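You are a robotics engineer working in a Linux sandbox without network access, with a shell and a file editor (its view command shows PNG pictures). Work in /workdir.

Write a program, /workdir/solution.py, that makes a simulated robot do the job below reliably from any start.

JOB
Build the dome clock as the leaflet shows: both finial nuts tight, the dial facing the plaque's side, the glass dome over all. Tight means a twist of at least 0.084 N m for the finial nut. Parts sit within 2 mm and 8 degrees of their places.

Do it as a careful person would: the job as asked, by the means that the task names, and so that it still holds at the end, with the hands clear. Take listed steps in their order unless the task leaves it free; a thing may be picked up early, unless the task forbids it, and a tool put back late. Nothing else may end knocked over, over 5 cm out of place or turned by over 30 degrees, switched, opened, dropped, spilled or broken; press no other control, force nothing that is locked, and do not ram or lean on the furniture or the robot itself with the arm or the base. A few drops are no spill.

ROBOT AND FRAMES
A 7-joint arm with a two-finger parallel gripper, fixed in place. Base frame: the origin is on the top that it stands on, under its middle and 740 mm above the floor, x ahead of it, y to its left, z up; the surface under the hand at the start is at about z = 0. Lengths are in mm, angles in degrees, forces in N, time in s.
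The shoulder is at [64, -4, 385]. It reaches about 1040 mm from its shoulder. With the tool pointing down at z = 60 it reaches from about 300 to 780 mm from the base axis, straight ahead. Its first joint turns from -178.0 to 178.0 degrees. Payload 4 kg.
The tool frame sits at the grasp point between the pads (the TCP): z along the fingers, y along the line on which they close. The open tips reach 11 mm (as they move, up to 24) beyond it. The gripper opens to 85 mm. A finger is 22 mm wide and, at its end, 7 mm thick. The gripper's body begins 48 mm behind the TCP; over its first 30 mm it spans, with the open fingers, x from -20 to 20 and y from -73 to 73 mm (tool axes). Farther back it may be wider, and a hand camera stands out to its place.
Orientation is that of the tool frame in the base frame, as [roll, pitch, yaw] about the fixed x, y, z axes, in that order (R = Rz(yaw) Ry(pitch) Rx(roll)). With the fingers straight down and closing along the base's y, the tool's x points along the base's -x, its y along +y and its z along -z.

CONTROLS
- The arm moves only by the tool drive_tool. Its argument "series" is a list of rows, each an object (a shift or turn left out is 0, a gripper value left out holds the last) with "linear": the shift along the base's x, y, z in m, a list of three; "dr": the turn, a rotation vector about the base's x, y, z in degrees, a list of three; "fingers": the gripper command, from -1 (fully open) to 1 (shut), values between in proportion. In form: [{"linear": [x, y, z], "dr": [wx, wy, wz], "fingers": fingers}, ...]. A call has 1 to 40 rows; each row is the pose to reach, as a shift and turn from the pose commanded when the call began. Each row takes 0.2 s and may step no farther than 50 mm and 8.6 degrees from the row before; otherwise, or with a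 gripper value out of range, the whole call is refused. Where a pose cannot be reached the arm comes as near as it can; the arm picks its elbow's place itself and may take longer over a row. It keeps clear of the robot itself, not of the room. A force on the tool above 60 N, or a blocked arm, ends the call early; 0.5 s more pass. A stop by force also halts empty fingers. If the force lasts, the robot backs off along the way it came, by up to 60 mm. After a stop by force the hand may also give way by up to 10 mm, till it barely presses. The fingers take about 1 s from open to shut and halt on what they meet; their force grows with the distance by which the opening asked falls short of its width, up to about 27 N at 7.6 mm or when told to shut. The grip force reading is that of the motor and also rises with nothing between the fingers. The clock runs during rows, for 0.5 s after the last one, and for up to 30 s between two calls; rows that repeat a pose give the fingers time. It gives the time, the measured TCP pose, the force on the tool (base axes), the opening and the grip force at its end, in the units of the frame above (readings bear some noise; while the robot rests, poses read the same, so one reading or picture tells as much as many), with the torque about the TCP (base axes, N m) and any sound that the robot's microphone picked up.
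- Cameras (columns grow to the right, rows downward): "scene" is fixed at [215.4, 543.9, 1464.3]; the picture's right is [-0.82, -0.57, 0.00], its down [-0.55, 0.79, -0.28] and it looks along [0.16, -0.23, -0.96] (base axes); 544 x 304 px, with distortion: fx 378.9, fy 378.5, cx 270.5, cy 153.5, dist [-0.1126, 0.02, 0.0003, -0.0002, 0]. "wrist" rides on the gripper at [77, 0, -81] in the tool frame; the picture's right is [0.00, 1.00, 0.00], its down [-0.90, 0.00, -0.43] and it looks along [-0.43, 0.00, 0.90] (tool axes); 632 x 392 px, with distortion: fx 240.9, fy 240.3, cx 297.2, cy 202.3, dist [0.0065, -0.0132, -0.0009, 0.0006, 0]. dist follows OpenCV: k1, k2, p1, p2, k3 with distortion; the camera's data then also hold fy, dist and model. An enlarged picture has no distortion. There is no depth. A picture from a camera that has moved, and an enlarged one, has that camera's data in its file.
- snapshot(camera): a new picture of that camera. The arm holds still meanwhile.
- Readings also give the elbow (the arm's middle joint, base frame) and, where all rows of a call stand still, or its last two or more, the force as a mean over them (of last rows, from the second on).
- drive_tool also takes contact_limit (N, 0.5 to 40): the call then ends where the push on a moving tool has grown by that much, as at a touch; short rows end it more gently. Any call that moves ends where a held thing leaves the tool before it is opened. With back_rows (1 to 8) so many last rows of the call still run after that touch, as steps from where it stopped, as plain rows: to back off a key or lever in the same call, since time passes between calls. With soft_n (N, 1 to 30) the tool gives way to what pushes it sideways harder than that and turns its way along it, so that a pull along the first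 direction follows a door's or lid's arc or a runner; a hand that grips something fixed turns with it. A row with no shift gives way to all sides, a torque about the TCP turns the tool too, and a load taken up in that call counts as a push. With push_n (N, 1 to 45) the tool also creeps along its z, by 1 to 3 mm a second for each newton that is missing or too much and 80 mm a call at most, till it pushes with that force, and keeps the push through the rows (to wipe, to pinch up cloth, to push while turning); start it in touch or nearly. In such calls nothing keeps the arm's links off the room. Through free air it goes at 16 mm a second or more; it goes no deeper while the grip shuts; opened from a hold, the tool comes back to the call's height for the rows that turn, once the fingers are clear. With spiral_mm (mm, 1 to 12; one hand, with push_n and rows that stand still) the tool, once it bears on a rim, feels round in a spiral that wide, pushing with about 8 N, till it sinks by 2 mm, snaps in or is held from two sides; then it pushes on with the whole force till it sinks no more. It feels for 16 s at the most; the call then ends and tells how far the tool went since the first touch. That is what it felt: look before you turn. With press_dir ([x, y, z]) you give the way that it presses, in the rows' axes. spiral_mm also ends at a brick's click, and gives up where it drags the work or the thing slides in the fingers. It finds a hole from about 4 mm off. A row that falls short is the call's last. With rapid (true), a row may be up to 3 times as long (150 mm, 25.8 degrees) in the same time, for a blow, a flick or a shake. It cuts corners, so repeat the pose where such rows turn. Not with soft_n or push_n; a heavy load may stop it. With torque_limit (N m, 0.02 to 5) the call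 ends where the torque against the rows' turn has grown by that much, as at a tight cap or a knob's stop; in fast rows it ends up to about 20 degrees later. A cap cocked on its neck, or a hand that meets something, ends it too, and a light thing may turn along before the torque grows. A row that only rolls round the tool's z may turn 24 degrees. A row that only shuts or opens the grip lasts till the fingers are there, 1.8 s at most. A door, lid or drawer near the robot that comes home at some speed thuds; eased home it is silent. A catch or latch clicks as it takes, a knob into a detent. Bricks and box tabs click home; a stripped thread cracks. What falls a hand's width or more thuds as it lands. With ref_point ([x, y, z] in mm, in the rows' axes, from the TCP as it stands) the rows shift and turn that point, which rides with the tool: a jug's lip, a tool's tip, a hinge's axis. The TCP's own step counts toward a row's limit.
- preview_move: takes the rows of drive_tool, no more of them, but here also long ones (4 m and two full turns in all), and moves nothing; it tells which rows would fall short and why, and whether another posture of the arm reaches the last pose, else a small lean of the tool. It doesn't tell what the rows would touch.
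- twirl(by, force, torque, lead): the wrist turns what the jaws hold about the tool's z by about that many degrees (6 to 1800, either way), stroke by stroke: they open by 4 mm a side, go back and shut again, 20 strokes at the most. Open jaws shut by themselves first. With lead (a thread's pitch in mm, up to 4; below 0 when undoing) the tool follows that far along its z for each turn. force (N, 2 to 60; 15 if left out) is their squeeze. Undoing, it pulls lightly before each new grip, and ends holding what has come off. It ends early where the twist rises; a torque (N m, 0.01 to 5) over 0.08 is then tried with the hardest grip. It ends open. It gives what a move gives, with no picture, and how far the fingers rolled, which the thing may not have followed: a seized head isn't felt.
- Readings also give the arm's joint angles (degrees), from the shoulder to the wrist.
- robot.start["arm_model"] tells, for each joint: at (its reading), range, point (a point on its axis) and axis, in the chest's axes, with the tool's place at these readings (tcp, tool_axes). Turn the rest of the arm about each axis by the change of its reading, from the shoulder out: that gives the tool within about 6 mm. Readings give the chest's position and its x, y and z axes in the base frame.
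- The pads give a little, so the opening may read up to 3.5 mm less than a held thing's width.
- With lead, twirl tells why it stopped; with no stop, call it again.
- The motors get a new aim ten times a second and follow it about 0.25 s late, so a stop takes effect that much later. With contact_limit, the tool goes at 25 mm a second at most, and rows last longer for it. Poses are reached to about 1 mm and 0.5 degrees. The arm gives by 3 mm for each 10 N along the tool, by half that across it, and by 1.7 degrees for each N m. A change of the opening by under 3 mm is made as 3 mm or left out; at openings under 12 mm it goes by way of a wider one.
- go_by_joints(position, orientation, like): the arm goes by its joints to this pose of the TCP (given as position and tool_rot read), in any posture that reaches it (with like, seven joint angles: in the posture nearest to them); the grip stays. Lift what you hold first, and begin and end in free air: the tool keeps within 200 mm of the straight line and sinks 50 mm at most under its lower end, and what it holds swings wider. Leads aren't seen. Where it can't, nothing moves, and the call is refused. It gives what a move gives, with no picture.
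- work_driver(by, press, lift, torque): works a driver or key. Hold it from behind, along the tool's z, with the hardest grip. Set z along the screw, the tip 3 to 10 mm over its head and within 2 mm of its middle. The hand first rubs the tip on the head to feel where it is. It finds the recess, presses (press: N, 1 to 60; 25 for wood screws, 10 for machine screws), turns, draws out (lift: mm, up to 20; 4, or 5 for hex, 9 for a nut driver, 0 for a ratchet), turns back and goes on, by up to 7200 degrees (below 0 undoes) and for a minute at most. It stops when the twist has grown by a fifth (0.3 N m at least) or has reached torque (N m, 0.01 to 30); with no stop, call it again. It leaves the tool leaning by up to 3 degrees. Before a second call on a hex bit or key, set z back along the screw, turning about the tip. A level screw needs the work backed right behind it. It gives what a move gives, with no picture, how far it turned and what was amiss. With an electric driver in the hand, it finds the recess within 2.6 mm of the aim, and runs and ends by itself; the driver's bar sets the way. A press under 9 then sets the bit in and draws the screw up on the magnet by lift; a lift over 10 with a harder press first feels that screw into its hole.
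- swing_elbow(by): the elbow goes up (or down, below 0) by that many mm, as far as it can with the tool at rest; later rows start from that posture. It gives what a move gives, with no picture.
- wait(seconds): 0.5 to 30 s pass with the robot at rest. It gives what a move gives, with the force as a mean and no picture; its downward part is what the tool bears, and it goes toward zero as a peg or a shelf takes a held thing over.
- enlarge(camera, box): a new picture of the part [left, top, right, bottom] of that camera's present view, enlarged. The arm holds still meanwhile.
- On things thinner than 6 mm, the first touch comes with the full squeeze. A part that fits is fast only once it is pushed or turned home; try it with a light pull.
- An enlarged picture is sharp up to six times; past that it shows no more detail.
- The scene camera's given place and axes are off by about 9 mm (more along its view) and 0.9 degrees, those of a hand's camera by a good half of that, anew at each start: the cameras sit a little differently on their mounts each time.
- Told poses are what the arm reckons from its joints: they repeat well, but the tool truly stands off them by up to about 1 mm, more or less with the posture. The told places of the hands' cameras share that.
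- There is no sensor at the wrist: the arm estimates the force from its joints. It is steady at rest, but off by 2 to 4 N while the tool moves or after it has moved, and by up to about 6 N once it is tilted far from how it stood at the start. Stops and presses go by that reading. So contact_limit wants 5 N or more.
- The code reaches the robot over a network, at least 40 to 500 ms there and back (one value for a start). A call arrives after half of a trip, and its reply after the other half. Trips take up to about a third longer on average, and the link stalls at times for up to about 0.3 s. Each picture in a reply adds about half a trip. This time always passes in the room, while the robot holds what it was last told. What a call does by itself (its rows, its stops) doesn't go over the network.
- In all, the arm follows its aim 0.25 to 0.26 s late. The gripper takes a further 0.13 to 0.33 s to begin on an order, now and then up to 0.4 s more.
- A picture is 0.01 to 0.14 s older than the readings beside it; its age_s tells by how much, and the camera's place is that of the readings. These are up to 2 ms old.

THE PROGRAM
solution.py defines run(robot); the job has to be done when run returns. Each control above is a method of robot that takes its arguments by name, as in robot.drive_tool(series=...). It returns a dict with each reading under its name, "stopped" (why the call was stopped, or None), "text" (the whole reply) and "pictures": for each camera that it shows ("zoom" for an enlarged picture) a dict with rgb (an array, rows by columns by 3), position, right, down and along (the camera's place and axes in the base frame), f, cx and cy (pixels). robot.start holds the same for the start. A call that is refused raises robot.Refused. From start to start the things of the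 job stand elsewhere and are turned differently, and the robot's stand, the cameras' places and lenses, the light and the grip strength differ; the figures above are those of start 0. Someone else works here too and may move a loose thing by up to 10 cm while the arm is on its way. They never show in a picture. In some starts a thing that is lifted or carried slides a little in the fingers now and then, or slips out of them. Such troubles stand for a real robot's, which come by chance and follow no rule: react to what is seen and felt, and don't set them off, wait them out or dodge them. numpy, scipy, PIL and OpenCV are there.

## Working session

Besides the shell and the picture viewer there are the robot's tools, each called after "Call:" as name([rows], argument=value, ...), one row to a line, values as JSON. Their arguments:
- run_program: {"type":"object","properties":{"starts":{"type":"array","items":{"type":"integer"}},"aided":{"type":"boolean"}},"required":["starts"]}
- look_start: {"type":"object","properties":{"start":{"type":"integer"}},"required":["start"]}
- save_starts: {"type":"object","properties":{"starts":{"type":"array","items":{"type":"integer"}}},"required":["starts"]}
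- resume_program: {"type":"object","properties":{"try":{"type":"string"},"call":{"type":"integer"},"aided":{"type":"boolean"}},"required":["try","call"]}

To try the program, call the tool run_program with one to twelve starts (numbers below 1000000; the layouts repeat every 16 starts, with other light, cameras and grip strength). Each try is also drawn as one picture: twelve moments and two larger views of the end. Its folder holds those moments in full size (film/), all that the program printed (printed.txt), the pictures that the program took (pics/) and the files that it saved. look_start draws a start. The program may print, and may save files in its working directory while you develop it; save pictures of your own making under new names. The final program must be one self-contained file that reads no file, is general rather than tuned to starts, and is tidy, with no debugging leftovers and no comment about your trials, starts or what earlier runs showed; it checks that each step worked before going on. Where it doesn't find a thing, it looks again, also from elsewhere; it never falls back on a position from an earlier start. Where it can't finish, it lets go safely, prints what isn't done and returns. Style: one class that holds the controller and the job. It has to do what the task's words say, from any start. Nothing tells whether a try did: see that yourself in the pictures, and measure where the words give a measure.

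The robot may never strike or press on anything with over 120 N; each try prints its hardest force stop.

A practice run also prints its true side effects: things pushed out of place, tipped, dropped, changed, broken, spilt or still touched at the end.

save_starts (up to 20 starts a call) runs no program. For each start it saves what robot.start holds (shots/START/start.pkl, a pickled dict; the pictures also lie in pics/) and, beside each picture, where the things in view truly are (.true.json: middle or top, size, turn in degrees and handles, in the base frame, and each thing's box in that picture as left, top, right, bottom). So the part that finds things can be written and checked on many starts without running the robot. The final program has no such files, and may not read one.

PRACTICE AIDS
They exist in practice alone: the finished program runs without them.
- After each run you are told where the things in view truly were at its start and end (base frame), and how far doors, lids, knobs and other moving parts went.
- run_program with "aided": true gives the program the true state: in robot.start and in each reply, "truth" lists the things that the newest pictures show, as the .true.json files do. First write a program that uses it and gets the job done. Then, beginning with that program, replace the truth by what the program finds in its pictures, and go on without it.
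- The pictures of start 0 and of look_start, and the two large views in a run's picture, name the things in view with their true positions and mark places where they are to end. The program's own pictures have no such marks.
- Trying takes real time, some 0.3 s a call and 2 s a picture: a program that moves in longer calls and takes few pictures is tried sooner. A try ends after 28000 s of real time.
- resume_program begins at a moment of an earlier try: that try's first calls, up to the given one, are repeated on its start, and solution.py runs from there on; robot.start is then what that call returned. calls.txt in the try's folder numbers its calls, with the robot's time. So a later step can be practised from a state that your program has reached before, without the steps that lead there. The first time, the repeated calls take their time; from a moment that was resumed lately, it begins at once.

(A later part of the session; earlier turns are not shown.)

```bash
cd /workdir && sed -n 760,1110p solution.py
```

```text
    """A kind of thing at a tilt in all headings, with its middle over the origin and its lowest point level with it."""
    for yaw in np.arange(0, 360 if tilt % 180 else max(kind.period, 1), 24 if kind.shape.radius < 20 else 12):
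        T = turn(Z, yaw) @ turn(Y, tilt) @ turn(Z, spin)
        yield shift(-carry(T, kind.shape.middle) * [1, 1, 0] - Z * carry(T, kind.shape.corners)[:, 2].min()) @ T


def guess(kind, spot, match):
    """The best guesses, as scores, kinds and poses, at how a kind of thing rests near a spot on its support.

    match shifts a pose to where it fits best, and returns the score and the pose there.
    """
    guesses = []
    for rest in kind.rests:
        scores, poses = zip(*(match(shift(spot) @ T) for T in attitudes(kind, *rest)))
        peaks = np.nonzero((scores >= np.roll(scores, 1)) & (scores >= np.roll(scores, -1)))[0]
        guesses += [(scores[i], kind, poses[i]) for i in sorted(peaks, key=lambda i: -scores[i])[:2]]
    return guesses


def by_colour(kind, spot, views, others, wood):
    """Guesses at a kind of thing near a spot, scored by the area of its colour that they explain."""
    size, step, height = 96, kind.shape.radius / 22, spot[2] + 7
    points = grid(*np.array([-size, size - 1] * 2) * step / 2, step, 7, shift(spot))
    maps = scipy.fft.rfft2([np.multiply(*flatten(view, evidence(view, kind.colour, wood), points, open_sight(view, others)))
                            for view in views])
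    moves = np.stack(np.meshgrid(*[np.fft.fftfreq(size, 1 / size) * step] * 2), axis=-1)
    too_far = np.linalg.norm(moves, axis=-1) > 6 + 0.55 * kind.shape.radius

    def match(T):
        stencils = np.zeros((len(views), size, size), np.float32)
        hulls = [(carry(T, hull.corners), kind.paint.get(i, 1)) for i, hull in enumerate(kind.shape.hulls)]
        for stencil, view in zip(stencils, views):
            eye = view.pose[:3, 3]
            for corners, paint in sorted(hulls, key=lambda hull: -np.linalg.norm(hull[0].mean(axis=0) - eye)):
                flat = eye + (corners - eye) * ((height - eye[2]) / (corners[:, 2:] - eye[2]))
                polygon = cv2.convexHull(((flat - points[0, 0])[:, :2] * 8 / step).astype(np.int32))
                cv2.fillConvexPoly(stencil, polygon, paint, shift=3)
        areas = scipy.fft.irfft2(np.sum(maps * scipy.fft.rfft2(stencils).conj(), axis=0)) * step ** 2 / len(views)
        best = np.unravel_index(np.where(too_far, -np.inf, areas).argmax(), areas.shape)
        return areas[best], shift(*moves[best], 0) @ T

    return [found for found in guess(kind, spot, match) if found[0] > 30]


def edge_field(view, mask):
    """How strongly and which way edges run near each pixel of a view, as a vector at twice the angle of their normal."""
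    scale = view.f / view.pose[2, 3]
    image = channels(view, 0.25 * scale)
    slope = (np.gradient(image, axis=1) + 1j * np.gradient(image, axis=0)) * scale / (image[..., :1] + 25)
    field = mask * np.sum(slope ** 2, axis=-1) / (np.sum(np.abs(slope) ** 2, axis=-1) + 0.15 ** 2)
    return cv2.GaussianBlur(np.dstack([field.real, field.imag]).astype(np.float32), (0, 0), 0.7 * scale)


def by_edges(kind, spot, views, others):
    """Guesses at a kind of thing near a spot, scored by the length of the edges that they explain."""
    fields = [edge_field(view, open_sight(view, others)) for view in views]
    moves = grid(-33, 34, -33, 34, 1.5).reshape(-1, 1, 3)

    def match(T):
        lengths = np.zeros(len(moves))
        for view, field in zip(views, fields):
            points, along, spacing = outline(kind.shape, T, view, (), 50)
            if len(points):
                normals = edge_geometry(view, T, points, along)[2] @ [1, 1j]
                edges = sample(field, project(view, carry(T, points) + moves)[0]) @ [1, 1j]
                lengths += spacing * np.real(edges @ normals.conj() ** 2)
        return lengths.max(), shift(moves[lengths.argmax()]) @ T

    return guess(kind, spot, match)


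def recognise(guesses, hints, views, others):
    """The kind, the pose and the share of edges seen of the thing that fits best, out of some guesses and hints."""
    guesses = sorted(guesses, key=lambda guess: -guess[0])[:60]
    dice = np.random.default_rng(0)

    def judge(kind, T):
        slack = (6, 6, 0.2, 0.1, 0.1, 20) if abs(T[2, 2]) > 0.9998 else (6, 6, 3, 20, 20, 20)
        T, share, length = fit(kind.shape, T, views, others, np.geomspace(1 + kind.shape.radius / 12, 0.3, 5), slack, count=120)
        return Record(merit=length * (1 - CHANCE / max(share, 0.01)), kind=kind, pose=T, share=share)

    def varied(result, change):
        middle = shift(result.kind.shape.hulls[0].middle)
        return max(result, judge(result.kind, result.pose @ middle @ change @ inverse(middle)), key=lambda r: r.merit)

    results = [judge(kind, T) for score, kind, T in guesses if score > 0.7 * guesses[0][0]] + [judge(*hint) for hint in hints]
    for _ in range(6 if results else 0):
        results = sorted(results, key=lambda r: -r.merit)[:6]
        for axis in (X, Y, Z):
            results[0] = varied(results[0], turn(axis, 180))
        if results[0].share > 0.55:
            break
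        results = [varied(r, shift(dice.normal(0, r.kind.shape.radius / 20, 3)) @ turn(dice.normal(0, 7, 3))) for r in results]
    return max(results, key=lambda r: r.merit, default=None)


def find_hole(ball, views, others):
    """The likeliest direction of a ball's hole, and how plainly the views show its rims there."""
    count = 4000
    tilt = np.arccos(np.linspace(-0.999, 0.9, count))
    axes = Rotation.from_euler("yz", np.column_stack([tilt, 2.39996 * np.arange(count)])).as_matrix().transpose(0, 2, 1)
    around = np.array([heading(degrees) for degrees in range(0, 360, 18)])
    rims = np.concatenate([radius * around - depth * Z for radius, depth in ((4, 7.5), (2.9, 7.5), (2.1, 6.7))]) @ axes
    along = np.tile(np.cross(Z, around), (3, 1)) @ axes
    scores = np.zeros(count)
    for view in views:
        middle = carry(fit(BALL.shape, ball, [view], others, (1, 0.5, 0.25), (1, 1, 1, 0.1, 0.1, 0.1))[0], 7.5 * Z)
        eye = unit(view.pose[:3, 3] - middle)
        pixels, depth, normal = (values.reshape(count, 60, -1) for values in
                                 edge_geometry(view, shift(middle), rims.reshape(-1, 3), along.reshape(-1, 3)))
        scale = view.f / depth.mean()
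        smooth = channels(view, 0.35 * scale)
        detail = (channels(view, 0.1 * scale) - smooth) / (smooth[..., :1] + 25)
        step = np.linalg.norm(np.subtract(*(sample(detail, pixels + s * 0.16 * scale * normal) for s in SIDES)), axis=-1)
        facing = (-axes[:, 2] @ eye > 0.15)[:, None] | ((rims @ eye > 0) & (np.arange(60) < 20))
        length = np.linalg.norm(np.cross(along, eye), axis=-1) * facing * (np.linalg.norm(np.cross(rims, eye), axis=-1) < 8)
        scores += np.sum(length * (step ** 2 / (step ** 2 + 0.05 ** 2) - 0.3), axis=1)
    return -axes[scores.argmax(), 2], scores.max()


# -------------------------------------------------------------------------------------- gripping

LEANS = np.arange(-40, 70, 2)


@lru_cache(None)
def grips(kind):
    """The ways to hold a kind of thing: its pose in the hand, its width there, the least opening that passes, and a cost."""
    ways = []
    for (point, across, width, depths), pitch, offset in product(kind.holds, range(-170, 171, 5), (0, 3.5, -3.5, 7, -7)):
        for depth, skew in product(depths, (0, 18, -18) if kind is NUT else (0,)):
            hold = (shift(offset, 0, fingertip(width) - depth) @ turn(Y, 180 + pitch) @ turn(X, skew)
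                    @ turn(Z, 90 - across) @ shift(-point))
            x, y, z = carry(hold, kind.shape.cloud).T
            askew = 0.17 * abs(skew)
            if not np.any((abs(x) < 12) & (abs(y) > (width + askew) / 2 + 1.5) & (z < fingertip(width) + 1)):
                cost = (0.2 * offset ** 2 + (60 if kind is NUT else 12) * (depths[0] / depth - 1) + 0.1 * abs(pitch)
                        + 3 * abs(skew) + 20 * (width != kind.holds[0][2]))
                ways.append(Record(hold=hold, point=point, width=width + askew, least=width + askew - 4.5, pitch=pitch, cost=cost))
    return ways


def rough_grips(thing):
    """Further ways to hold a thing just as it lies, with level jaws that meet it on opposite sides."""
    cloud, ways = carry(thing.pose, thing.kind.shape.cloud), []
    middle = cloud.mean(axis=0)
    for towards, lean, offset, height in product(range(0, 360, 10), range(-20, 61, 20), range(-28, 29, 7), (0, 4, 9, 18, 30)):
        height += cloud[:, 2].min() + 1.4 + 11 * np.sin(np.radians(abs(lean))) - middle[2]
        tips = pointing(towards, lean, middle + offset * heading(towards) + height * Z)
        points = carry(inverse(tips), cloud)
        points = points[(np.abs(points[:, 0]) < 11.5) & (points[:, 2] < 0.5)]
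        firm = points[(np.abs(points[:, 0]) < 9.5) & (points[:, 2] < -1.8)]
        if len(firm):
            low, high = points[:, 1].min(), points[:, 1].max()
            sides = [firm[np.abs(firm[:, 1] - side) < 0.6] for side in (low, high)]
            width = round(high - low)
            if 3 < width < 70 and all(map(len, sides)):
                askew = cdist(sides[0][:, ::2], sides[1][:, ::2]).min() / width
                point = carry(tips, (sides[0].mean(axis=0) + sides[1].mean(axis=0)) / 2)
                tool = tips @ shift(0, (low + high) / 2, -fingertip(width))
                cost = 80 * askew + 1.5 * np.linalg.norm((point - middle)[:2]) + 60 / -firm[:, 2].min() + 0.1 * abs(lean)
                ways += [Record(hold=inverse(tool) @ thing.pose, point=carry(inverse(thing.pose), point), width=width,
                                least=width / 2 - 1, pitch=lean, cost=cost)] * int(askew < 0.65)
    return ways


def coaxial(grip):
    """Whether a grip holds a thing so that the wrist turns it about its own axis."""
    return abs(grip.hold[0, 3]) < 1.5 and angle(grip.hold[:3, 2], -Z) < 4


def lowest(shape, T):
    return (shape.corners @ T[2, :3]).min() + T[2, 3]


@lru_cache(None)
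def undersides(width):
    """For each lean of the tool, which way is up in the hand, and how far the hand reaches down as it lets go."""
    tools = [pointing(0, lean) for lean in LEANS]
    return np.array([T[2, :3] for T in tools]), np.array([lowest(hand(round(width)), T) for T in tools])


def releases(kind, grip):
    """For each lean of the tool, how badly a held thing would stand if set down so, and the TCP's height for that."""
    ups, hand_bottom = undersides(grip.width)
    bottom = (carry(grip.hold, kind.shape.corners) @ ups.T).min(axis=0)
    tilt = np.degrees(np.arccos(np.clip(ups @ grip.hold[:3, 2], -1, 1)))
    drop = np.maximum(bottom - hand_bottom + 1.3, 0.5)
    cost = np.where(tilt < kind.settles, 30 * tilt / max(kind.settles, 1), 100 + np.maximum(np.abs(tilt - 80) / 2, 4 * (tilt - 100)))
    if kind is CREST:
        cost = 100 + 3 * np.abs(tilt - 90) + np.degrees(np.arccos(np.abs(ups @ grip.hold[:3, 1]).clip(0, 1)))
    return cost + 4 * drop ** 2 + 0.1 * np.abs(LEANS), drop - bottom


# ------------------------------------------------------------------------------------ the worker

SEEN, LIKELY, SURE = 0.22, 0.31, 0.35  # shares of the edges of a model that have to be confirmed
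EMPTY = 1.0
MARGIN = 12.0
LOOSE_TOP, ALL_TOP = 84.0, 292.0
SIGHT = unit([-0.57, 0, 0.82])
TORQUES, STROKE, PITCH = [0.125] * 17 + [0.105] * 13, 150, 0.8
DOME_ENTRY = 6.1
LEVEL = (30, 30, 0.05, 0.02, 0.02, 15)


class Thing:
    """Something on the table. Its seat is its pose on the clock's base, once it has been put there."""

    def __init__(self, kind, pose):
        self.kind, self.pose, self.seat = kind, pose, None
        self.staged = False


class Clockmaker:
    """Controls the arm and builds the clock."""

    def __init__(self, robot):
        self.robot = robot
        self.held = self.grip = None
        self.datum = np.zeros(3)  # where the arm reckons the origin on the table's top to be
        self.read(robot.start)
        self.lenses = robot.start["pictures"]
        self.lens = self.lenses["wrist"]
        self.mount = inverse(self.tool) @ camera_pose(self.lens)
        self.mounts = []
        self.correction = np.eye(4)
        self.floor = 0.0
        self.shunned, self.balks = [], 0
        self.dice = np.random.default_rng(1)
        self.forget()

    def forget(self):
        """Starts with no knowledge of the work place."""
        self.mat, self.table, self.wall = np.eye(4), np.array([-np.inf, np.inf]), np.inf
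        self.things, self.lost, self.bumped = [Thing(STAND, np.eye(4))], [], False

    # ------------------------------------------------------------------------------- moving

    def read(self, reply, aim=None):
        """Takes in a reply. The aim is the pose that the arm is now told to hold, if it got there."""
        self.tool = shift(reply["position"] - self.datum)
        self.tool[:3, :3] = Rotation.from_euler("xyz", reply["tool_rot"], degrees=True).as_matrix()
        self.gap = reply["finger_gap"]
        self.joints = np.array(reply["joint angles"], float)
        self.force = np.array(reply["contact_force"], float)
        stopped = reply.get("stopped")
        if aim is not None and not stopped and np.linalg.norm(aim[:3, 3] - self.tool[:3, 3]) > 5:
            stopped = "it fell short"
        if stopped and aim is not None:
            self.shunned.append(aim)
        self.aim = self.tool if stopped or aim is None else aim
        thing = self.held
        if thing and (stopped or self.gap > EMPTY):
            thing.pose = self.tool @ self.grip.hold
        if thing and self.gap <= EMPTY:
            self.held = self.grip = None
            self.lose(thing)
            raise Trouble(f"the {thing.kind.name} slipped out of the fingers")
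        return stopped

    def glide(self, goal, step=25.0, **options):
        """Moves the tool along a straight line. Returns why it was stopped, if it was."""
        way, rotation = goal[:3, 3] - self.aim[:3, 3], twist(self.aim, goal)
        count = min(38, int(max(np.linalg.norm(way) / step, np.linalg.norm(rotation) / 6)) + 1)
        shares = np.minimum(np.arange(1, count + 3) / count, 1)
        rows = [{"linear": (way * s / 1000).tolist(), "dr": (rotation * s).tolist()} for s in shares]
        return self.read(self.robot.drive_tool(series=rows, **options), goal)

    def lower(self, goal, step):
        """Glides until the tool touches something. The force reading is rough, so a touch has to be felt twice."""
        return self.glide(goal, step, contact_limit=7) and self.glide(goal, step, contact_limit=7)

    def misgivings(self, T):
        """A cost for a pose of the tool that is like those which it has failed to get to."""
        return 40 * sum(np.linalg.norm((T - U)[:2, 3]) < 30 and np.abs(T - U)[:3, :3].max() < 0.3 for U in self.shunned)

    def rise(self, height, step=25.0):
        self.check(self.glide(shift(Z * height) @ self.aim, step))

    def withdraw(self):
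        """Rises until the fingers can open and shut freely."""
        cloud = self.obstacles()
        start = self.stand_off(self.aim, cloud)
        for height in range(0, 240, 15):
            if all(self.clear(shift(Z * height) @ start, gap, cloud, grip=self.grip, leeway=np.inf) for gap in (10, 50, 85)):
                break
        if start is not self.aim:
            self.glide(start)
        if height:
            self.glide(shift(Z * height) @ self.aim)

    def open_to(self, gap):
        if abs(gap - self.gap) > 1.5:
            self.read(self.robot.drive_tool(series=[{"fingers": float(np.clip(1 - gap / 42.5, -1, 1))}]), self.aim)

    def obstacles(self, but=()):
        """Points on everything that the hand has to keep clear of."""
        return np.concatenate([carry(thing.pose, thing.kind.shape.cloud) for thing in self.things
                               if thing is not self.held and thing not in but])

    def over_table(self, points, margin):
        """Which points lie over the known part of the table, grown by a margin, and short of the wall behind it."""
        local = carry(inverse(self.mat), points)[..., :2]
        return np.all((local > self.table[0] - margin) & (local < self.table[1] + margin), axis=-1) & (local[..., 1] < self.wall)

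    def bodies(self, tool, gap, grip):
        """The model, the pose and the corners of the hand, and of the held thing if its grip is given."""
        bodies = [(hand(round(gap)), tool)] + ([(self.held.kind.shape, tool @ grip.hold)] if grip else [])
        return [(shape, T, carry(T, shape.corners)) for shape, T in bodies]

    def overstep(self, corners):
        """How far some points stick out of the room that the hand may use."""
        local = carry(inverse(self.mat), corners)[:, :2]
        off_table = np.maximum(self.table[0] - local, local - self.table[1]).max() - 100
        near_arm = np.minimum(85 - np.linalg.norm((corners - SHOULDER)[:, :2], axis=1), corners[:, 2] - 90).max()
        return max(off_table, near_arm, local[:, 1].max() - self.wall, self.floor - corners[:, 2].min())

    def clear(self, tool, gap, cloud, margin=MARGIN, below=MARGIN, grip=None, leeway=0.0):
        """Whether the hand, and the held thing if its grip is given, can come straight down to a pose."""
        return not any(np.any(corners[:, 2] - below < self.support(corners, 2)) or self.overstep(corners) > leeway
                       or touches(shape, T, cloud, margin, below) for shape, T, corners in self.bodies(tool, gap, grip))

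    def stand_off(self, T, cloud):
        """Where to rise from a pose or to come down to it: at the pose itself or, close to the robot, farther out."""
        out = (T[:3, 3] - SHOULDER) * [1, 1, 0]
        for _ in range(int(190 - np.linalg.norm(out)) // 10 if T[2, 3] < 150 else 0):
            farther = shift(10 * unit(out) + 4 * Z) @ T
            if not self.clear(farther, self.gap, cloud, 1, 1, self.grip, np.inf):
                break
            T = farther
        return T

    def station(self, joints, tool):
        """A pose that the arm may pass on its way, with the joint angles there."""
        overstep = max(self.overstep(corners) for _, _, corners in self.bodies(tool, self.gap, self.grip))
        return Record(joints=joints, tool=tool, overstep=overstep)

    def lifts(self, T, joints, cloud):
        """The clear stations straight above a pose, as high as the arm rises with ease."""
        stations, allowed = [], np.maximum(excess(joints) + 2, -3)
        for height in np.arange(0, max(520 - T[2, 3], 1), 25):
            above = shift(Z * height) @ T
            joints, previous = nudged(joints, above), joints
            strain = np.max(excess(joints) - allowed)
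            awkward = strain > 0 or np.abs(joints - previous).max() > 25 or joints[5] * previous[5] < 25
            if strain > 8 or awkward and stations and stations[-1].overstep <= 0:
                break
            if self.clear(above, self.gap, cloud, grip=self.grip, leeway=np.inf):
                stations.append(self.station(joints, above))
        least = min((station.overstep for station in stations), default=0)
```

```bash
cd /workdir && sed -n 1110,1440p solution.py
```

```text
        least = min((station.overstep for station in stations), default=0)
        return [station for station in stations if station.overstep <= max(least + 3, 0)]

    def passage(self, a, b, cloud, margin=MARGIN):
        """Whether the arm stays clear while its joints go straight from one station to another."""
        leeway = max(a.overstep, b.overstep, -5) + 5
        count = np.abs(b.joints - a.joints).max() / 3 + np.linalg.norm(b.tool[:3, 3] - a.tool[:3, 3]) / 12
        for share in np.arange(1, count + 2) * 0.618034 % 1:
            elbow, wrist, tool = limbs(a.joints + share * (b.joints - a.joints))
            if not (self.clear(tool, self.gap, cloud, margin, margin, self.grip, leeway) and passes(elbow, wrist, cloud)):
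                return False
        return True

    def direct(self, ups, downs, cloud):
        """The lowest pair of stations, one out of each of two lists, with a clear passage between them."""
        for level in sorted(station.tool[2, 3] for station in ups + downs):
            pair = [next((s for s in stations if s.tool[2, 3] >= level), stations[-1]) for stations in (ups, downs)]
            if self.passage(*pair, cloud):
                return pair

    def detour(self, ups, downs, cloud):
        """A clear way from one of some stations to one of some others, by stations picked at random."""
        def apart(a, b):
            return np.linalg.norm(a.joints - b.joints)

        vias = []
        for first, second, elbow, lean, last in self.dice.uniform([-120, -20, 45, -15, -160], [80, 45, 125, 50, 160], (250, 5)):
            joints = np.array([first, second, 0, elbow, 0, 180 - second - elbow - lean, last])
            tool = limbs(joints)[2]
            if excess(joints).max() < 0 and self.clear(tool, self.gap, cloud, grip=self.grip):
                vias.append(self.station(joints, tool))
        trees = [[[station] for station in stations[::-3]] for stations in (ups, downs)]
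        for via in sorted(vias, key=lambda via: apart(via, ups[-1]) + apart(via, downs[-1])):
            links = [next((way + [via] for way in sorted(tree, key=lambda way: apart(way[-1], via))[:4]
                           if self.passage(way[-1], via, cloud)), None) for tree in trees]
            if all(links):
                return links[0] + links[1][-2::-1]
            for tree, link in zip(trees, links):
                tree += [link] if link else []

    def follow(self, start, way, cloud):
        """Rises by way of a pose to the first of some stations and passes the others. Tells whether the arm complied."""
        for T in (start, way[0].tool):
            stopped = np.linalg.norm(T[:3, 3] - self.aim[:3, 3]) > 1.5 and self.glide(T)
            if stopped:
                self.check("force" in stopped and stopped)
                return False
        way = [self.station(nudged(self.joints, self.aim), self.aim)] + way[1:]
        if not self.passage(way[0], way[1], cloud, MARGIN - 4):
            return False
        for joints in np.concatenate([legs(a.joints, b.joints) for a, b in zip(way, way[1:])]):
            tool = limbs(joints)[2]
            orientation = Rotation.from_matrix(tool[:3, :3]).as_euler("xyz", degrees=True)
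            try:
                reply = self.robot.go_by_joints(position=(tool[:3, 3] + self.datum).tolist(),
                                                orientation=orientation.tolist(), like=joints.tolist())
            except self.robot.Refused:
                return False
            self.check(self.read(reply, tool))
        return True

    def work_free(self, cloud):
        """Glides a little towards the middle of the arm's reach, from where more ways are open to it."""
        def unease(T):
            return abs(np.linalg.norm((T[:3, 3] - SHOULDER)[:2]) - 450) + abs(T[2, 3] - 300) / 2 + 2 * angle(T[:3, 2], -Z)

        ends, leeway = [self.aim], max(self.station(self.joints, self.aim).overstep, 0)
        for step, spin in self.dice.normal(0, [[6], [1.2]], (60, 2, 3)):
            line = (placed(turn(k * spin) @ self.aim, self.aim[:3, 3] + k * step) for k in range(1, 11))
            ends += takewhile(lambda T: self.clear(T, self.gap, cloud, 5, 5, self.grip, leeway), line)
        self.lower(min(ends, key=unease), 10)

    def travel(self, goal):
        """Goes up, across and down to a pose, clear of everything that is known."""
        cloud = self.obstacles()
        end = self.stand_off(goal, cloud)
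        for setbacks in range(6):
            self.balks += 1
            if self.balks % 4 == 0:
                self.work_free(cloud)
            start, joints = self.stand_off(self.aim, cloud), posture(end, self.joints)[0]
            ups = self.lifts(start, self.joints, cloud)[:1 if setbacks % 2 else None]
            downs = [] if joints is None else self.lifts(end, joints, cloud)
            way = ups and downs and (setbacks < 2 and self.direct(ups, downs, cloud) or self.detour(ups, downs, cloud))
            if way and self.follow(start, way, cloud):
                self.balks = 0
                for T in [goal] if end is goal else [end, goal]:
                    self.check(self.glide(T))
                return
            if not way and not setbacks % 2:
                break
        self.shunned.append(goal)
        raise NoWay("there is no clear way for the arm")

    def reach(self, goal):
        """Travels to a pose if there is a clear way to it, and tells whether there was."""
        try:
            self.travel(goal)
        except NoWay:
            return False
        return True

    def check(self, stopped):
        if stopped:
            self.bumped = True
            raise Trouble(f"a move was stopped: {stopped}")

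    # ------------------------------------------------------------------------------ looking

    def picture(self, box=None, camera="wrist"):
        """An undistorted view of a box of a camera's picture, or of all of it."""
        height, width = self.lenses[camera]["rgb"].shape[:2]
        box = [0, 0, width, height] if box is None else [int(v) for v in box]
        shot = self.robot.enlarge(camera=camera, box=box)["pictures"]["zoom"]
        told = shift(-self.datum) @ camera_pose(shot)
        on_hand = camera == "wrist"
        if on_hand:
            self.mounts.append(inverse(self.tool) @ told)
            self.tool = told @ inverse(self.mount)
        return Record(rgb=np.asarray(shot["rgb"]), told=told, pose=told @ self.correction if on_hand else told,
                      f=shot["f"], centre=np.array([shot["cx"], shot["cy"]]),
                      blockers=[(hand(round(self.gap), False), self.tool, 0.8)] if on_hand else [])

    def close_up(self, place, size):
        """An enlarged view of what lies within some distance of a place."""
        lens = Record(pose=self.tool @ self.mount @ self.correction, f=self.lens["f"],
                      centre=np.array([self.lens["cx"], self.lens["cy"]]))
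        pixel, depth = project(lens, place)
        whole = np.array(self.lens["rgb"].shape[1::-1])
        half = whole * np.clip(size * lens.f / depth / whole[1], 1 / 12, 1 / 2)
        pixel = np.clip(pixel, half, whole - half)
        return self.picture(np.r_[pixel - half, pixel + half])

    def look(self, place, size, count, slant, distance, but=(), seen=()):
        """Enlarged views of a place from several sides, if possible at a slant from the vertical and at a distance."""
        cloud, others = self.obstacles(), self.others(*but)
        target = place + size / 3 * np.array([[0, 0, 0], X, -X, Y, -Y])
        options = []
        for towards, lean, farther in product(range(0, 360, 15), range(-40, 61, 10), (1, 1.25, 1.6)):
            T = pointing(towards, lean)
            sight = T[:3, :3] @ SIGHT
            T = placed(T, place - farther * distance * sight - T[:3, :3] @ self.mount[:3, 3])
            cost = abs(angle(sight, -Z) - slant) + 30 * (farther - 1) + 0.2 * max(lean, 0)
            if cost < 60:
                joints, awkward = posture(T, self.joints)
                options += [(cost + 0.3 * awkward, T, sight, joints)] * (joints is not None)
        views, apart, failures = [], 1.6 * slant * np.sin(np.pi / max(count, 3)), 0
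        while options and len(views) < count and failures < 8:
            sights = [place - view.pose[:3, 3] for view in [*seen, *views]]
            options.sort(key=lambda o: -o[0] - 0.03 * np.abs(o[3] - self.joints).sum() - self.misgivings(o[1])
                         - sum(max(0.0, apart - angle(o[2], sight)) for sight in sights))
            while options:
                _, T, _, _ = options.pop()
                eye = carry(T, self.mount[:3, 3])
                if (self.clear(T, self.gap, cloud, grip=self.grip)
                        and not any(hidden(target, eye, shape, at).sum() > 1 for shape, at, _ in others)):
                    if self.reach(T):
                        views.append(self.close_up(place, size))
                    else:
                        failures += 1
                    break
        return views

    def overlook(self, place, towards, height=340):
        """Takes the hand high over a place, or as near to that as it comes with ease. Tells whether it got there."""
        out = (np.asarray(place) - SHOULDER) * [1, 1, 0]
        place = SHOULDER * [1, 1, 0] + unit(out) * np.clip(np.linalg.norm(out), 310, 620) + Z * height
        poses = [pointing(towards + extra, 0, place) for extra in (0, 15, -15, 30, -30)]
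        poses.sort(key=lambda T: posture(T, self.joints)[1] + angle(T[:3, 0], heading(towards)) / 2)
        return any(self.reach(T) for T in poses)

    def survey(self):
        """Pictures of the whole work place from above everything on it."""
        stations = [(x, -50 * s, 90 * s) for s in SIDES for x in (-260, 0, 260)] + [(-100, 0, 0), (100, 0, 180)]
        stations = [(carry(self.mat, [x, y, 0]), bearing(self.mat[:3, 0]) + towards) for x, y, towards in stations]
        stations.sort(key=lambda station: wrap(station[1] - bearing(station[0] - SHOULDER)))
        views, aside = [], self.dice.uniform(-25, 25, 3) * [1, 1, 0]
        self.floor = ALL_TOP
        for place, towards in stations:
            if self.overlook(place + aside, towards):
                views += [self.picture(box) for box in self.tiles()]
        self.floor = 0.0
        return views

    def get_bearings(self):
        """Finds the work mat, surveys the table and calibrates the hand camera. Returns the views of the survey."""
        self.floor = ALL_TOP
        if self.aim[2, 3] < 270:
            self.glide(shift(Z * (300 - self.aim[2, 3])) @ self.aim)
        self.open_to(85)
        wide = [self.picture(camera="scene"), self.picture()]
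        away = shift(SHOULDER) @ turn(Z, min(MAST - 15 - self.joints[0], 0)) @ shift(-SHOULDER)
        self.glide(shift(Z * (360 - self.aim[2, 3])) @ away @ self.aim)
        centre = find_mat(wide)[0][:3, 3]
        for extra in (120, 0, -120):
            self.overlook(centre, bearing(centre - SHOULDER) + extra, 360)
            wide.append(self.picture())
        self.mat, self.wood = find_mat(wide)
        views = wide[2:] + self.survey()
        mount = np.mean(self.mounts[:4] + self.mounts[4::4], axis=0)
        self.mount = frame(mount[:3, 0], mount[:3, 2], mount[:3, 3])
        self.correction, spots = calibrate(views)
        self.table = np.percentile((spots - self.mat[:2, 3]) @ self.mat[:2, :2], [0.3, 99.7], axis=0)
        for view in views:
            view.pose = view.told @ self.correction
        self.sight_fingers(views[6::4])
        return views

    def sight_fingers(self, views):
        """Refines the hand camera's calibration by where some views show the wide open fingers."""
        camera = self.mount @ self.correction
        fits = [fit(TIPS, np.eye(4), [Record(rgb=view.rgb, f=view.f, centre=view.centre, pose=camera, blockers=[])],
                    (), (2, 1.2, 0.7, 0.35, 0.2), (3, 3, 3, 0.01, 0.01, 0.01), count=400) for view in views]
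        offsets = [T[:3, 3] * [1, 0, 1] for T, share, _ in fits if share > 0.4]
        if len(offsets) > 2:
            self.correction = inverse(self.mount) @ shift(-np.median(offsets, axis=0)) @ camera

    def tiles(self):
        """The whole picture of the hand camera, and three boxes that show its clear part twice as large."""
        height, width = self.lens["rgb"].shape[:2]
        corners = [(0, 0.08 * height), (0.45 * width, 0.08 * height), (0.22 * width, 0.4 * height)]
        return [None] + [(x, y, x + width / 2, y + height / 2) for x, y in corners]

    # ------------------------------------------------------------------------ knowing the place

    def others(self, *but):
        """The known things that may hide something, as models, poses and margins."""
        return [(thing.kind.shape, thing.pose, -0.5 if thing.kind in BOARDS else 1.0) for thing in self.things
                if thing is not self.held and thing not in but]

    def support(self, points, margin=0.0):
        """The height of what things would lie on at some points: the table, a board or the plate of the clock's base."""
        height = np.zeros(np.shape(points)[:-1])
        for thing in self.things:
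            if thing.kind is BASE:
                height[np.linalg.norm((points - thing.pose[:3, 3])[..., :2], axis=-1) < 47 + margin] = PLATE_TOP
            if thing.kind in BOARDS:
                local = np.abs(carry(inverse(thing.pose), points)[..., :2])
                height[np.all(local < thing.kind.shape.hulls[0].high[:2] + margin, axis=-1)] = BOARD_TOP
        return height

    def the(self, kind):
        """The one thing of a kind."""
        for thing in self.things:
            if thing.kind is kind:
                return thing
        raise Trouble(f"the {kind.name} has not been found")

    def clock(self):
        """The base and the parts that are seated on it."""
        return [thing for thing in self.things if thing.seat is not None]

    def missing(self):
        """The kinds of the parts whose places aren't known, one for each part."""
        kinds = [BASE] + [kind for kind, _ in STEPS]
        for thing in self.things:
            if thing.kind in kinds:
                kinds.remove(thing.kind)
        return kinds

    def standing(self, kind, T, views, slack=LEVEL):
        """The pose of a thing that stands near pose T, with the share and the length of its edges that views confirm."""
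        views = best_views(views, carry(T, kind.shape.middle), self.others())
        pose, share, length = fit(kind.shape, T, views, self.others(), (6, 3, 1.5, 0.8), slack, count=300)
        return Record(kind=kind, pose=pose, share=share, length=length)

    def find_boards(self, views):
        """Finds the two boards, and the parts that stand in their holders."""
        points = grid(-420, 421, -138, 139, 3.0, BOARD_TOP, self.mat)
        scores = consensus(views, "wood", self.wood, points, self.others())
        for kind in BOARDS:
            a, b = kind.shape.hulls[0].high[:2]
            guesses = patches(scores, points, lambda x, y: np.maximum(abs(x) - a, abs(y) - b), 10, range(-90, 90, 4))
            boards = [self.standing(kind, T @ turn(Z, spin), views) for T in guesses for spin in (0, 180)]
            for board in boards:
                board.parts = [self.standing(part, board.pose @ at, views) for owner, part, at in HOLDERS if owner is kind]
            board = max(boards, key=lambda board: board.share + np.mean([part.share for part in board.parts]))
            self.things.append(Thing(kind, board.pose))
            for part in board.parts:
                self.admit(part, SEEN)
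            scores[self.support(points) > 0] = -1

    def find_leaflet(self, views):
        points = grid(-520, 520, -480, 480, 3.0, 0, self.mat)
        scores = consensus(views, "paper", self.wood, points, self.others())
        guesses = patches(scores, points, lambda x, y: np.maximum(abs(x) - 212, np.where(y < 20, -y, 99)), 20,
                          range(-40, 41, 2))
        pose = max((self.standing(LEAFLET, T, views) for T in guesses), key=lambda found: found.share).pose
        self.things.append(Thing(LEAFLET, pose))
        self.wall = carry(inverse(self.mat) @ pose, LEAFLET.shape.corners)[:, 1].max()
        self.table[1, 1] = self.wall - 40

    def find_dome(self, views):
        """Looks for the dome by its knob. It stands level, or askew with its rim on something low."""
        knob, points = DOME.holds[0][0], self.whole_table()
        scores = consensus(views, "brass", self.wood, points + knob, self.others())
        scores[~self.over_table(points, 40)] = -1
        options = []
        for T in patches(scores, points, lambda x, y: np.hypot(x, y) - 11, 10, [0]):
            options += [self.standing(DOME, shift(Z * height) @ T, views) for height in (0, BOARD_TOP)]
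            for degrees in range(0, 360, 45):
                askew = shift(knob + 9 * Z) @ T @ turn(heading(degrees), 7) @ shift(-knob)
                found = self.standing(DOME, askew, views, (30, 30, 10, 5, 5, 0.1))
                options += [found] * int(angle(found.pose[:3, 2], Z) > 2)
        self.admit(max((found for found in options if found.length > 150), key=lambda found: found.share, default=None), SEEN)

    def find_dome_again(self):
        """Looks whether the dome has been moved, which a bump may mean."""
        self.bumped = False
        dome, views = self.the(DOME), self.survey()
        self.things.remove(dome)
        self.find_dome(views)
        self.things += [dome] * (DOME in self.missing())

    def find_base(self, views, points):
        """Looks for the clock's base by its brass plate and its plaque."""
        points = points + Z * PLATE_TOP
        scores = consensus(views, "brass", self.wood, points, self.others())
        for T in patches(scores, points, lambda x, y: np.hypot(x, y) - 48, 12, [0]):
            middle = self.standing(BASE, T, views).pose[:3, 3]
            ring = np.array([[middle + 63 * heading(degrees) + 8 * Z for degrees in range(360)]])
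            plaque = ndimage.uniform_filter1d(consensus(views, "brass", self.wood, ring)[0], 33, mode="wrap").argmax()
            found = self.standing(BASE, shift(middle) @ turn(Z, plaque + 90), views)
            if found.length > 150 and self.admit(found, SEEN):
                self.things[-1].seat = np.eye(4)
                return

    def find_level(self):
        """Measures heights from the clock's base, since the arm reckons them a little differently at each start."""
        base = self.the(BASE)
        self.floor = LOOSE_TOP
```

```bash
cd /workdir && sed -n 1440,1770p solution.py
```

```text
        self.floor = LOOSE_TOP
        views = self.look(carry(base.pose, 30 * Z), 75, 3, 35, 250, but=[base])
        self.floor = 0.0
        if len(views) > 1 and self.refit(base, views, 2.5, (2, 2, 3, 0.15, 0.15, 2), SURE):
            error = Z * np.clip(base.pose[2, 3] - MAT_TOP, -3, 3)
            self.datum = self.datum + error
            self.tool, self.aim, base.pose = (shift(-error) @ T for T in (self.tool, self.aim, base.pose))

    def find_clock(self):
        """Finds the base again after it has been moved, with all that is on it."""
        base, clock = self.the(BASE), self.clock()
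        self.floor = 50 + max(-lowest(thing.kind.shape, OVER @ thing.pose) for thing in clock)
        views = self.look(base.pose[:3, 3], 190, 4, 22, 450, but=self.things)
        self.floor = 0.0
        rest = [thing for thing in self.things if thing not in clock]
        self.things = list(rest)
        self.find_base(views, grid(-200, 200, -200, 200, 2.5, 0, base.pose))
        found, self.things = self.clock(), rest + clock
        if found:
            self.note(base, found[0].pose)

    def blobs(self, views, points, colour):
        """Where the views agree on a colour that no known thing explains, as middles and areas, largest first."""
        scores = consensus(views, colour, self.wood, points + (7 + self.support(points))[..., None] * Z, self.others())
        scores[~self.over_table(points, 15)] = -1
        labels, count = ndimage.label(ndimage.gaussian_filter(scores, 0.8) > -0.3)
        cell = np.linalg.norm(points[0, 1] - points[0, 0]) ** 2
        found = [(points[labels == label].mean(axis=0), np.sum(labels == label) * cell) for label in range(1, count + 1)
                 if scores[labels == label].max() > 0]
        return sorted((blob for blob in found if blob[1] > 45), key=lambda blob: -blob[1])

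    def admit(self, found, enough):
        """Notes a thing that has been recognised, if enough of its edges were seen, and returns it."""
        if found and found.share > enough:
            kind, pose = found.kind, found.pose
            middle = carry(pose, kind.shape.middle)
            if kind in (BALL, PLINTH, COLUMN) and pose[2, 2] < 0:
                pose = pose @ shift(2 * kind.shape.middle) @ OVER
            if kind is CREST and abs(pose[2, 1]) > 0.995:
                pose = shift(middle) @ swing(pose[:3, 1], Z * pose[2, 1]) @ shift(-middle) @ pose
            sunk = self.support(middle, -kind.shape.radius) - lowest(kind.shape, pose)
            self.things.append(Thing(kind, shift(Z * np.clip(sunk - 0.2, 0, 2)) @ pose))
            return self.things[-1]

    def identify(self, spot, kinds):
        """Looks closely at a spot and notes which of some kinds of thing is there."""
        size, others = 8 + 1.3 * max(kind.shape.radius for kind in kinds), self.others()
        views = self.look(spot + (0.4 * size + self.support(spot)) * Z, size, 3, 40, 215)
        if len(views) > 1:
            guesses = [found for kind, height in product(kinds, {float(self.support(spot, 12 * s)) for s in SIDES})
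                       for found in by_colour(kind, spot + Z * height, views, others, self.wood)]
            holders = [(kind, self.the(board).pose @ at) for board, kind, at in HOLDERS if kind in kinds]
            hints = [(kind, T) for kind, T in holders if np.linalg.norm(T[:3, 3] - spot) < 40]
            return self.admit(recognise(guesses, hints, views, others), LIKELY)

    def scan_clock(self):
        """Looks for a missing part on the flat tops of the clock, against which it shows only by its edges."""
        base = self.the(BASE)
        tops = [(thing.pose, hull.high) for thing in self.clock() if thing.kind in (BASE, PLATFORM, MOVEMENT)
                for hull in thing.kind.shape.hulls if min(hull.high[:2]) > 10]
        spots = [carry(T, corner * [x / 2, y / 2, 1]) for T, corner in tops for x, y in product(SIDES, SIDES)]
        middle = np.mean(spots, axis=0) + 10 * Z
        views = self.look(middle, 50 + middle[2] / 2, 6, 35, 200 + middle[2], but=self.clock())
        if len(views) > 2:
            guesses = [found for kind in dict.fromkeys(self.missing()) if kind is not DOME for spot in spots
                       for found in by_edges(kind, spot, views, self.others(base))]
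            self.admit(recognise(guesses, [], views, self.others()), SURE)

    def scan(self, views, points):
        """Looks for the missing parts wherever the views show something new, within a grid of points on the table."""
        if BASE in self.missing():
            self.find_base(views, points)
        if DOME in self.missing():
            self.find_dome(views)
        if {BASE, DOME} & set(self.missing()):
            return  # the hand has to stay high until the tall things are known
        empty = [np.full(3, np.inf)]
        self.floor = LOOSE_TOP
        for colour in ["brass"] * 3 + ["ivory"]:
            if any(kind.colour == colour for kind in self.missing()):
                for spot, area in self.blobs(views, points, colour)[:20]:
                    kinds = [kind for kind in dict.fromkeys(self.missing()) if kind not in (BASE, DOME)
                             and kind.colour == colour and (kind is COLUMN or 0.33 * kind.shape.radius ** 2 < area)]
                    if kinds and cdist([spot], empty).min() > 5 and not self.identify(spot, kinds):
                        empty.append(spot)
        self.floor = 0.0

    def whole_table(self):
        return grid(-620, 620, -480, 480, 2.5, 0, self.mat)

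    def take_stock(self):
        """Finds everything on the table, with further surveys if something is missing."""
        self.forget()
        views = self.get_bearings()
        self.find_leaflet(views)
        self.find_base(views, self.whole_table())
        self.find_boards(views)
        self.find_dome(views)
        if not {BASE, DOME} & set(self.missing()):
            self.find_level()
        self.scan(views, self.whole_table())
        for _ in range(2):
            if self.missing():
                self.scan(self.survey(), self.whole_table())
        if {BASE, DOME} & set(self.missing()):
            raise Trouble("the base and the dome have not both been found")

    def search(self):
        """Looks for the missing parts around the places where something was lost, and then all over the table."""
        while self.lost:
            place = self.lost.pop() * [1, 1, 0]
            if self.missing() and DOME not in self.missing():
                self.withdraw()
                self.open_to(85)
                self.floor = LOOSE_TOP
                views = self.look(place, 150, 4, 22, 400, but=self.things)
                self.scan(views, grid(-170, 170, -170, 170, 2.5, 0, shift(place)))
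                if self.missing() and np.linalg.norm(place - self.the(BASE).pose[:3, 3]) < 130:
                    self.scan_clock()
        if self.missing():
            self.withdraw()
            self.open_to(85)
            self.scan(self.survey(), self.whole_table())
        if self.missing():
            self.scan_clock()

    def lose(self, thing):
        """Forgets where a thing is, but not where to begin the search for it."""
        self.things.remove(thing)
        self.lost.append(carry(thing.pose, thing.kind.shape.middle))

    def loose(self, kind):
        """A loose part of a kind, after a search if need be: one that lies on the clock, else the nearest."""
        if not any(thing.kind is kind and thing.seat is None for thing in self.things):
            self.search()
        for thing in sorted(self.things, key=lambda thing: (self.support(thing.pose[:3, 3]) < PLATE_TOP,
                                                            np.linalg.norm(thing.pose[:3, 3] - self.tool[:3, 3]))):
            if thing.kind is kind and thing.seat is None:
                return thing
        raise Trouble(f"no {kind.name} was found")

    def note(self, thing, pose):
        """Notes a new pose of a thing; what is seated on it goes along."""
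        change, thing.pose = pose @ inverse(thing.pose), pose
        for other in self.things:
            if other.seat is not None and other.kind.host is thing.kind:
                self.note(other, change @ other.pose)

    def refit(self, thing, views, reach, slack, enough=SEEN):
        """Corrects the pose of a thing by some views, and tells whether they show it."""
        slack = (*slack[:5], slack[5] if thing.kind.period else 0.01)
        others = self.others(thing) + ([(self.held.kind.shape, self.tool @ self.grip.hold, 1.0)] if self.held else [])

        def settle(T):
            return fit(thing.kind.shape, T, views, others, np.geomspace(reach, 0.2, 5), slack)

        pose, share, length = settle(thing.pose)
        if share < 0.56 and reach >= 2:
            rivals = [settle(shift(1.3 * reach * heading(degrees)) @ thing.pose) for degrees in range(0, 360, 45)]
            rival = max(rivals, key=lambda result: result[1] * result[2])
            if rival[1] > max(0.3, share + 0.08):
                pose, share, length = rival
        seen = share > enough and length > 10
        if seen:
            self.note(thing, pose)
        return seen

    # ------------------------------------------------------------------------------- planning

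    def access(self, kind, grip, pose, cloud, rise):
        """How hard it is to have the hand on a thing at a pose and to rise from there, with the opening to use."""
        tool = pose @ inverse(grip.hold)
        joints, awkward = posture(tool, self.joints)
        best = Record(cost=np.inf)
        if joints is None or posture(shift(Z * rise) @ tool, joints)[0] is None or not passes(*limbs(joints)[:2], cloud):
            return best
        own = carry(pose, kind.shape.cloud)
        if kind is NUT and pose[2, 3] > 80:
            awkward += abs(joints[6] - STROKE / 2)
        for penalty, play, margin in ((30, 6, 1), (12, 9, 2), (0, 9, 4)):
            gap = max(grip.width + play, 13)
            margin -= 0.8 * (grip is self.grip)  # what is in the hand never lies there quite as planned
            if not (all(self.clear(tool, opening, cloud, margin, 1.0) for opening in (gap, grip.width))
                    and not touches(hand(round(gap)), tool, own, 1.0, 1.0)):
                break
            best = Record(cost=penalty + 0.3 * awkward + self.misgivings(tool), tool=tool, pose=pose, gap=gap, grip=grip)
        return best

    def goal(self, kind, seat):
        """The pose in which a part is to sit, given its seat on the base."""
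        host = self.the(kind.host)
        return host.pose @ inverse(host.seat) @ seat

    def placing(self, kind, grip, seat, cloud):
        """The best way to put a part, held with some grip, on its seat, and from how high it has to drop there."""
        best = Record(cost=np.inf)
        if kind is NUT and not coaxial(grip) or angle(grip.hold[:3, 2], -Z) > 62:
            return best
        for drop in kind.drops:
            for pose in kind.variants(shift(Z * drop) @ self.goal(kind, seat)) if 3 * drop < best.cost else ():
                way = self.access(kind, grip, pose, cloud, kind.entry + 25)
                way.cost, way.drop = way.cost + 3 * drop, drop
                best = min(best, way, key=lambda way: way.cost)
        return best

    def choose_grip(self, thing, estimate, outlook, rough=False):
        """The best way to pick a thing up. What follows is judged by a quick estimate and by a thorough outlook."""
        kind, cloud = thing.kind, self.obstacles(but=[thing])
        poses = np.array([thing.pose] if rough else kind.variants(thing.pose))
        options = []
        for grip in rough_grips(thing) if rough else grips(kind):
            bound = grip.cost + estimate(grip)
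            tools = poses @ inverse(grip.hold)
            bottoms = (tools[:, 2, :3] @ hand(round(grip.width)).corners.T).min(axis=1) + tools[:, 2, 3]
            above = (bottoms > self.support(thing.pose[:3, 3], -8) + 1) & (tools[:, 2, 2] < -0.3) & (bound < np.inf)
            options += [(bound + 30 * abs(tools[i, 2, 1]) + self.dice.random(), grip, poses[i]) for i in np.nonzero(above)[0]]
        best, outlooks = Record(cost=np.inf), {}
        for bound, grip, pose in sorted(options, key=lambda option: option[0]):
            if bound > best.cost - 15 or len(outlooks) > 40:
                break
            if outlooks.get(id(grip), 0) < np.inf:
                way = self.access(kind, grip, pose, cloud, 50)
                if bound + way.cost < best.cost:
                    if id(grip) not in outlooks:
                        outlooks[id(grip)] = outlook(grip, cloud)
                    way.cost += bound + outlooks[id(grip)]
                    best = min(best, way, key=lambda way: way.cost)
        return best

    def hindrance(self, points, but=()):
        """How much the hand would be hindered in handling a part from all sides at each of some places on the table."""
        out, cloud = np.linalg.norm((points - SHOULDER)[:, :2], axis=1), self.obstacles(but)[::4]
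        space = np.min([(cdist(points[:, :2], part[:, :2]) - 0.7 * np.minimum(part[:, 2], 150)).min(axis=1)
                        for part in np.array_split(cloud, 40)], axis=0)
        space = np.minimum(space, self.wall - carry(inverse(self.mat), points)[:, 1] - 105)
        awkward = 0.25 * np.abs(out - 450) + 0.8 * np.maximum(bearing((points - SHOULDER).T) - 55, 0)
        return np.where(self.over_table(points, -70) & (out > 330) & (out < 640), awkward + np.maximum(90 - space, 0), np.inf)

    def free_spots(self):
        """Places on the table with room all around and not far from the hand, the best first."""
        points = grid(-100, 700, -600, 700, 20).reshape(-1, 3)
        far = np.linalg.norm(points - self.tool[:3, 3], axis=1)
        return points[np.argsort(self.hindrance(points) + 0.06 * far + 10 * self.dice.random(len(points)))]

    # ------------------------------------------------------------------------------- handling

    def stereo(self, place, size):
        """Close views of a place from where the hand is and, if there is room, from a little to the side before."""
        here, cloud, views = self.aim, self.obstacles(), []
        for side in SIDES:
            aside = shift(Z * 15) @ here @ shift(0, 45 * side, 0)
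            if all(self.clear(shift(Z * 15) @ here @ shift(0, step * side, 0), self.gap, cloud, 5, 5, self.grip)
                   for step in (9, 18, 27, 36, 45)) and posture(aside, self.joints)[0] is not None:
                self.rise(15)
                self.check(self.glide(aside))
                views.append(self.close_up(place, size))
                self.check(self.glide(shift(Z * 15) @ here))
                self.check(self.glide(here))
                break
        return views + [self.close_up(place, size)]

    def grasp(self, thing, way):
        """Closes the fingers on a thing, after a last look at where it is, unless something hides it by then."""
        if way.cost == np.inf:
            raise Trouble(f"the hand cannot get at the {thing.kind.name}")
        kind, grip, thing.pose = thing.kind, way.grip, way.pose
        self.withdraw()
        self.open_to(way.gap)
        self.travel(shift(Z * 25) @ way.tool)
        middle = carry(thing.pose, kind.shape.middle)
        views = self.stereo(middle, kind.shape.radius + 6)
        level = np.abs(thing.pose[2, 1:3]).max() > 0.9998
        seen = self.refit(thing, views, 2.5, (3, 3, 0.7, 0.1, 0.1, 5) if level or kind is BALL else (3, 3, 1, 4, 4, 4))
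        if not seen and best_views(views, middle, self.others(thing)):
            self.lose(thing)
            raise Trouble(f"the {kind.name} is no longer where it was")
        tool = thing.pose @ inverse(grip.hold)
        tool[2, 3] = max(tool[2, 3], way.tool[2, 3] - 0.5)
        self.check(self.lower(shift(Z * 15) @ tool, 5))
        self.check(self.lower(tool, 3))
        ground = self.support(thing.pose[:3, 3])
        if kind in (CREST, PLATFORM) and carry(thing.pose, grip.point)[2] < ground + 6:  # a thin plate that lies flat
            self.check(self.glide(shift(Z * (ground - 1.2 - lowest(hand(round(grip.width)), tool))) @ tool, 1))
        self.open_to(0)
        if not max(grip.least, EMPTY) < self.gap < grip.width + 2.5:
            self.shunned.append(tool)
            self.lose(thing)
            self.let_go(way.gap)
            raise Trouble(f"the fingers missed the {kind.name}")
        self.held, self.grip = thing, Record(hold=inverse(self.tool) @ thing.pose, width=grip.width)

    def pick(self, thing, way):
        self.grasp(thing, way)
        self.rise(22, 4)
        self.sight_held()

    def sight_held(self):
        """Measures how the held thing lies in the hand, where it may have slid. Returns the view."""
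        kind = self.held.kind
        view = self.close_up(carry(self.tool @ self.grip.hold, kind.shape.middle) - 4 * Z, kind.shape.radius + 10)
        expected = self.tool @ self.grip.hold  # the picture has refined the pose of the tool
        pitch = 0.01 if kind is BALL else 1.0

        def settle(T, play):
            return fit(kind.shape, T, [view], self.others(), np.geomspace(0.6 + play / 3, 0.2, 5),
                       (play, 0.6, play, 0.5 * pitch, 4 * play * pitch, 0.5 * pitch), expected, axes=self.tool[:3, :3])

        pose, share, length = settle(expected, 0.7)
        slid = np.linalg.norm(pose[:3, 3] - expected[:3, 3]) > 1.5
        if slid or share < 0.4:
            pivot = self.tool @ shift(Z * (fingertip(self.grip.width) - 4))
            starts = [pivot @ shift(x, 0, z) @ turn(Y, tilt) @ inverse(pivot) @ expected
                      for x, z, tilt in product((0, 4, -4), (0, 4, -4, 8), (0,) if kind is BALL else (0, 12, -12))]
            rival = max((settle(T, 5) for T in starts), key=lambda result: result[1] * result[2])
            if slid or share < max(SEEN, rival[1] / 1.2):
                pose, share, length = rival
        if share < SEEN or length < 5:
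            raise Trouble(f"the {kind.name} is not seen in the fingers")
        self.grip.hold = inverse(self.tool) @ pose
        return view

    def let_go(self, gap):
        """Opens the fingers and rises clear of what they held."""
        self.held = self.grip = None
        self.open_to(gap)
        self.rise(25, 5)

    def resting_place(self):
        """The best way to put the held thing on a free spot, as upright as the hand can.

        A crest that is held flat goes on a post instead, where the hand can take it at a slant.
```

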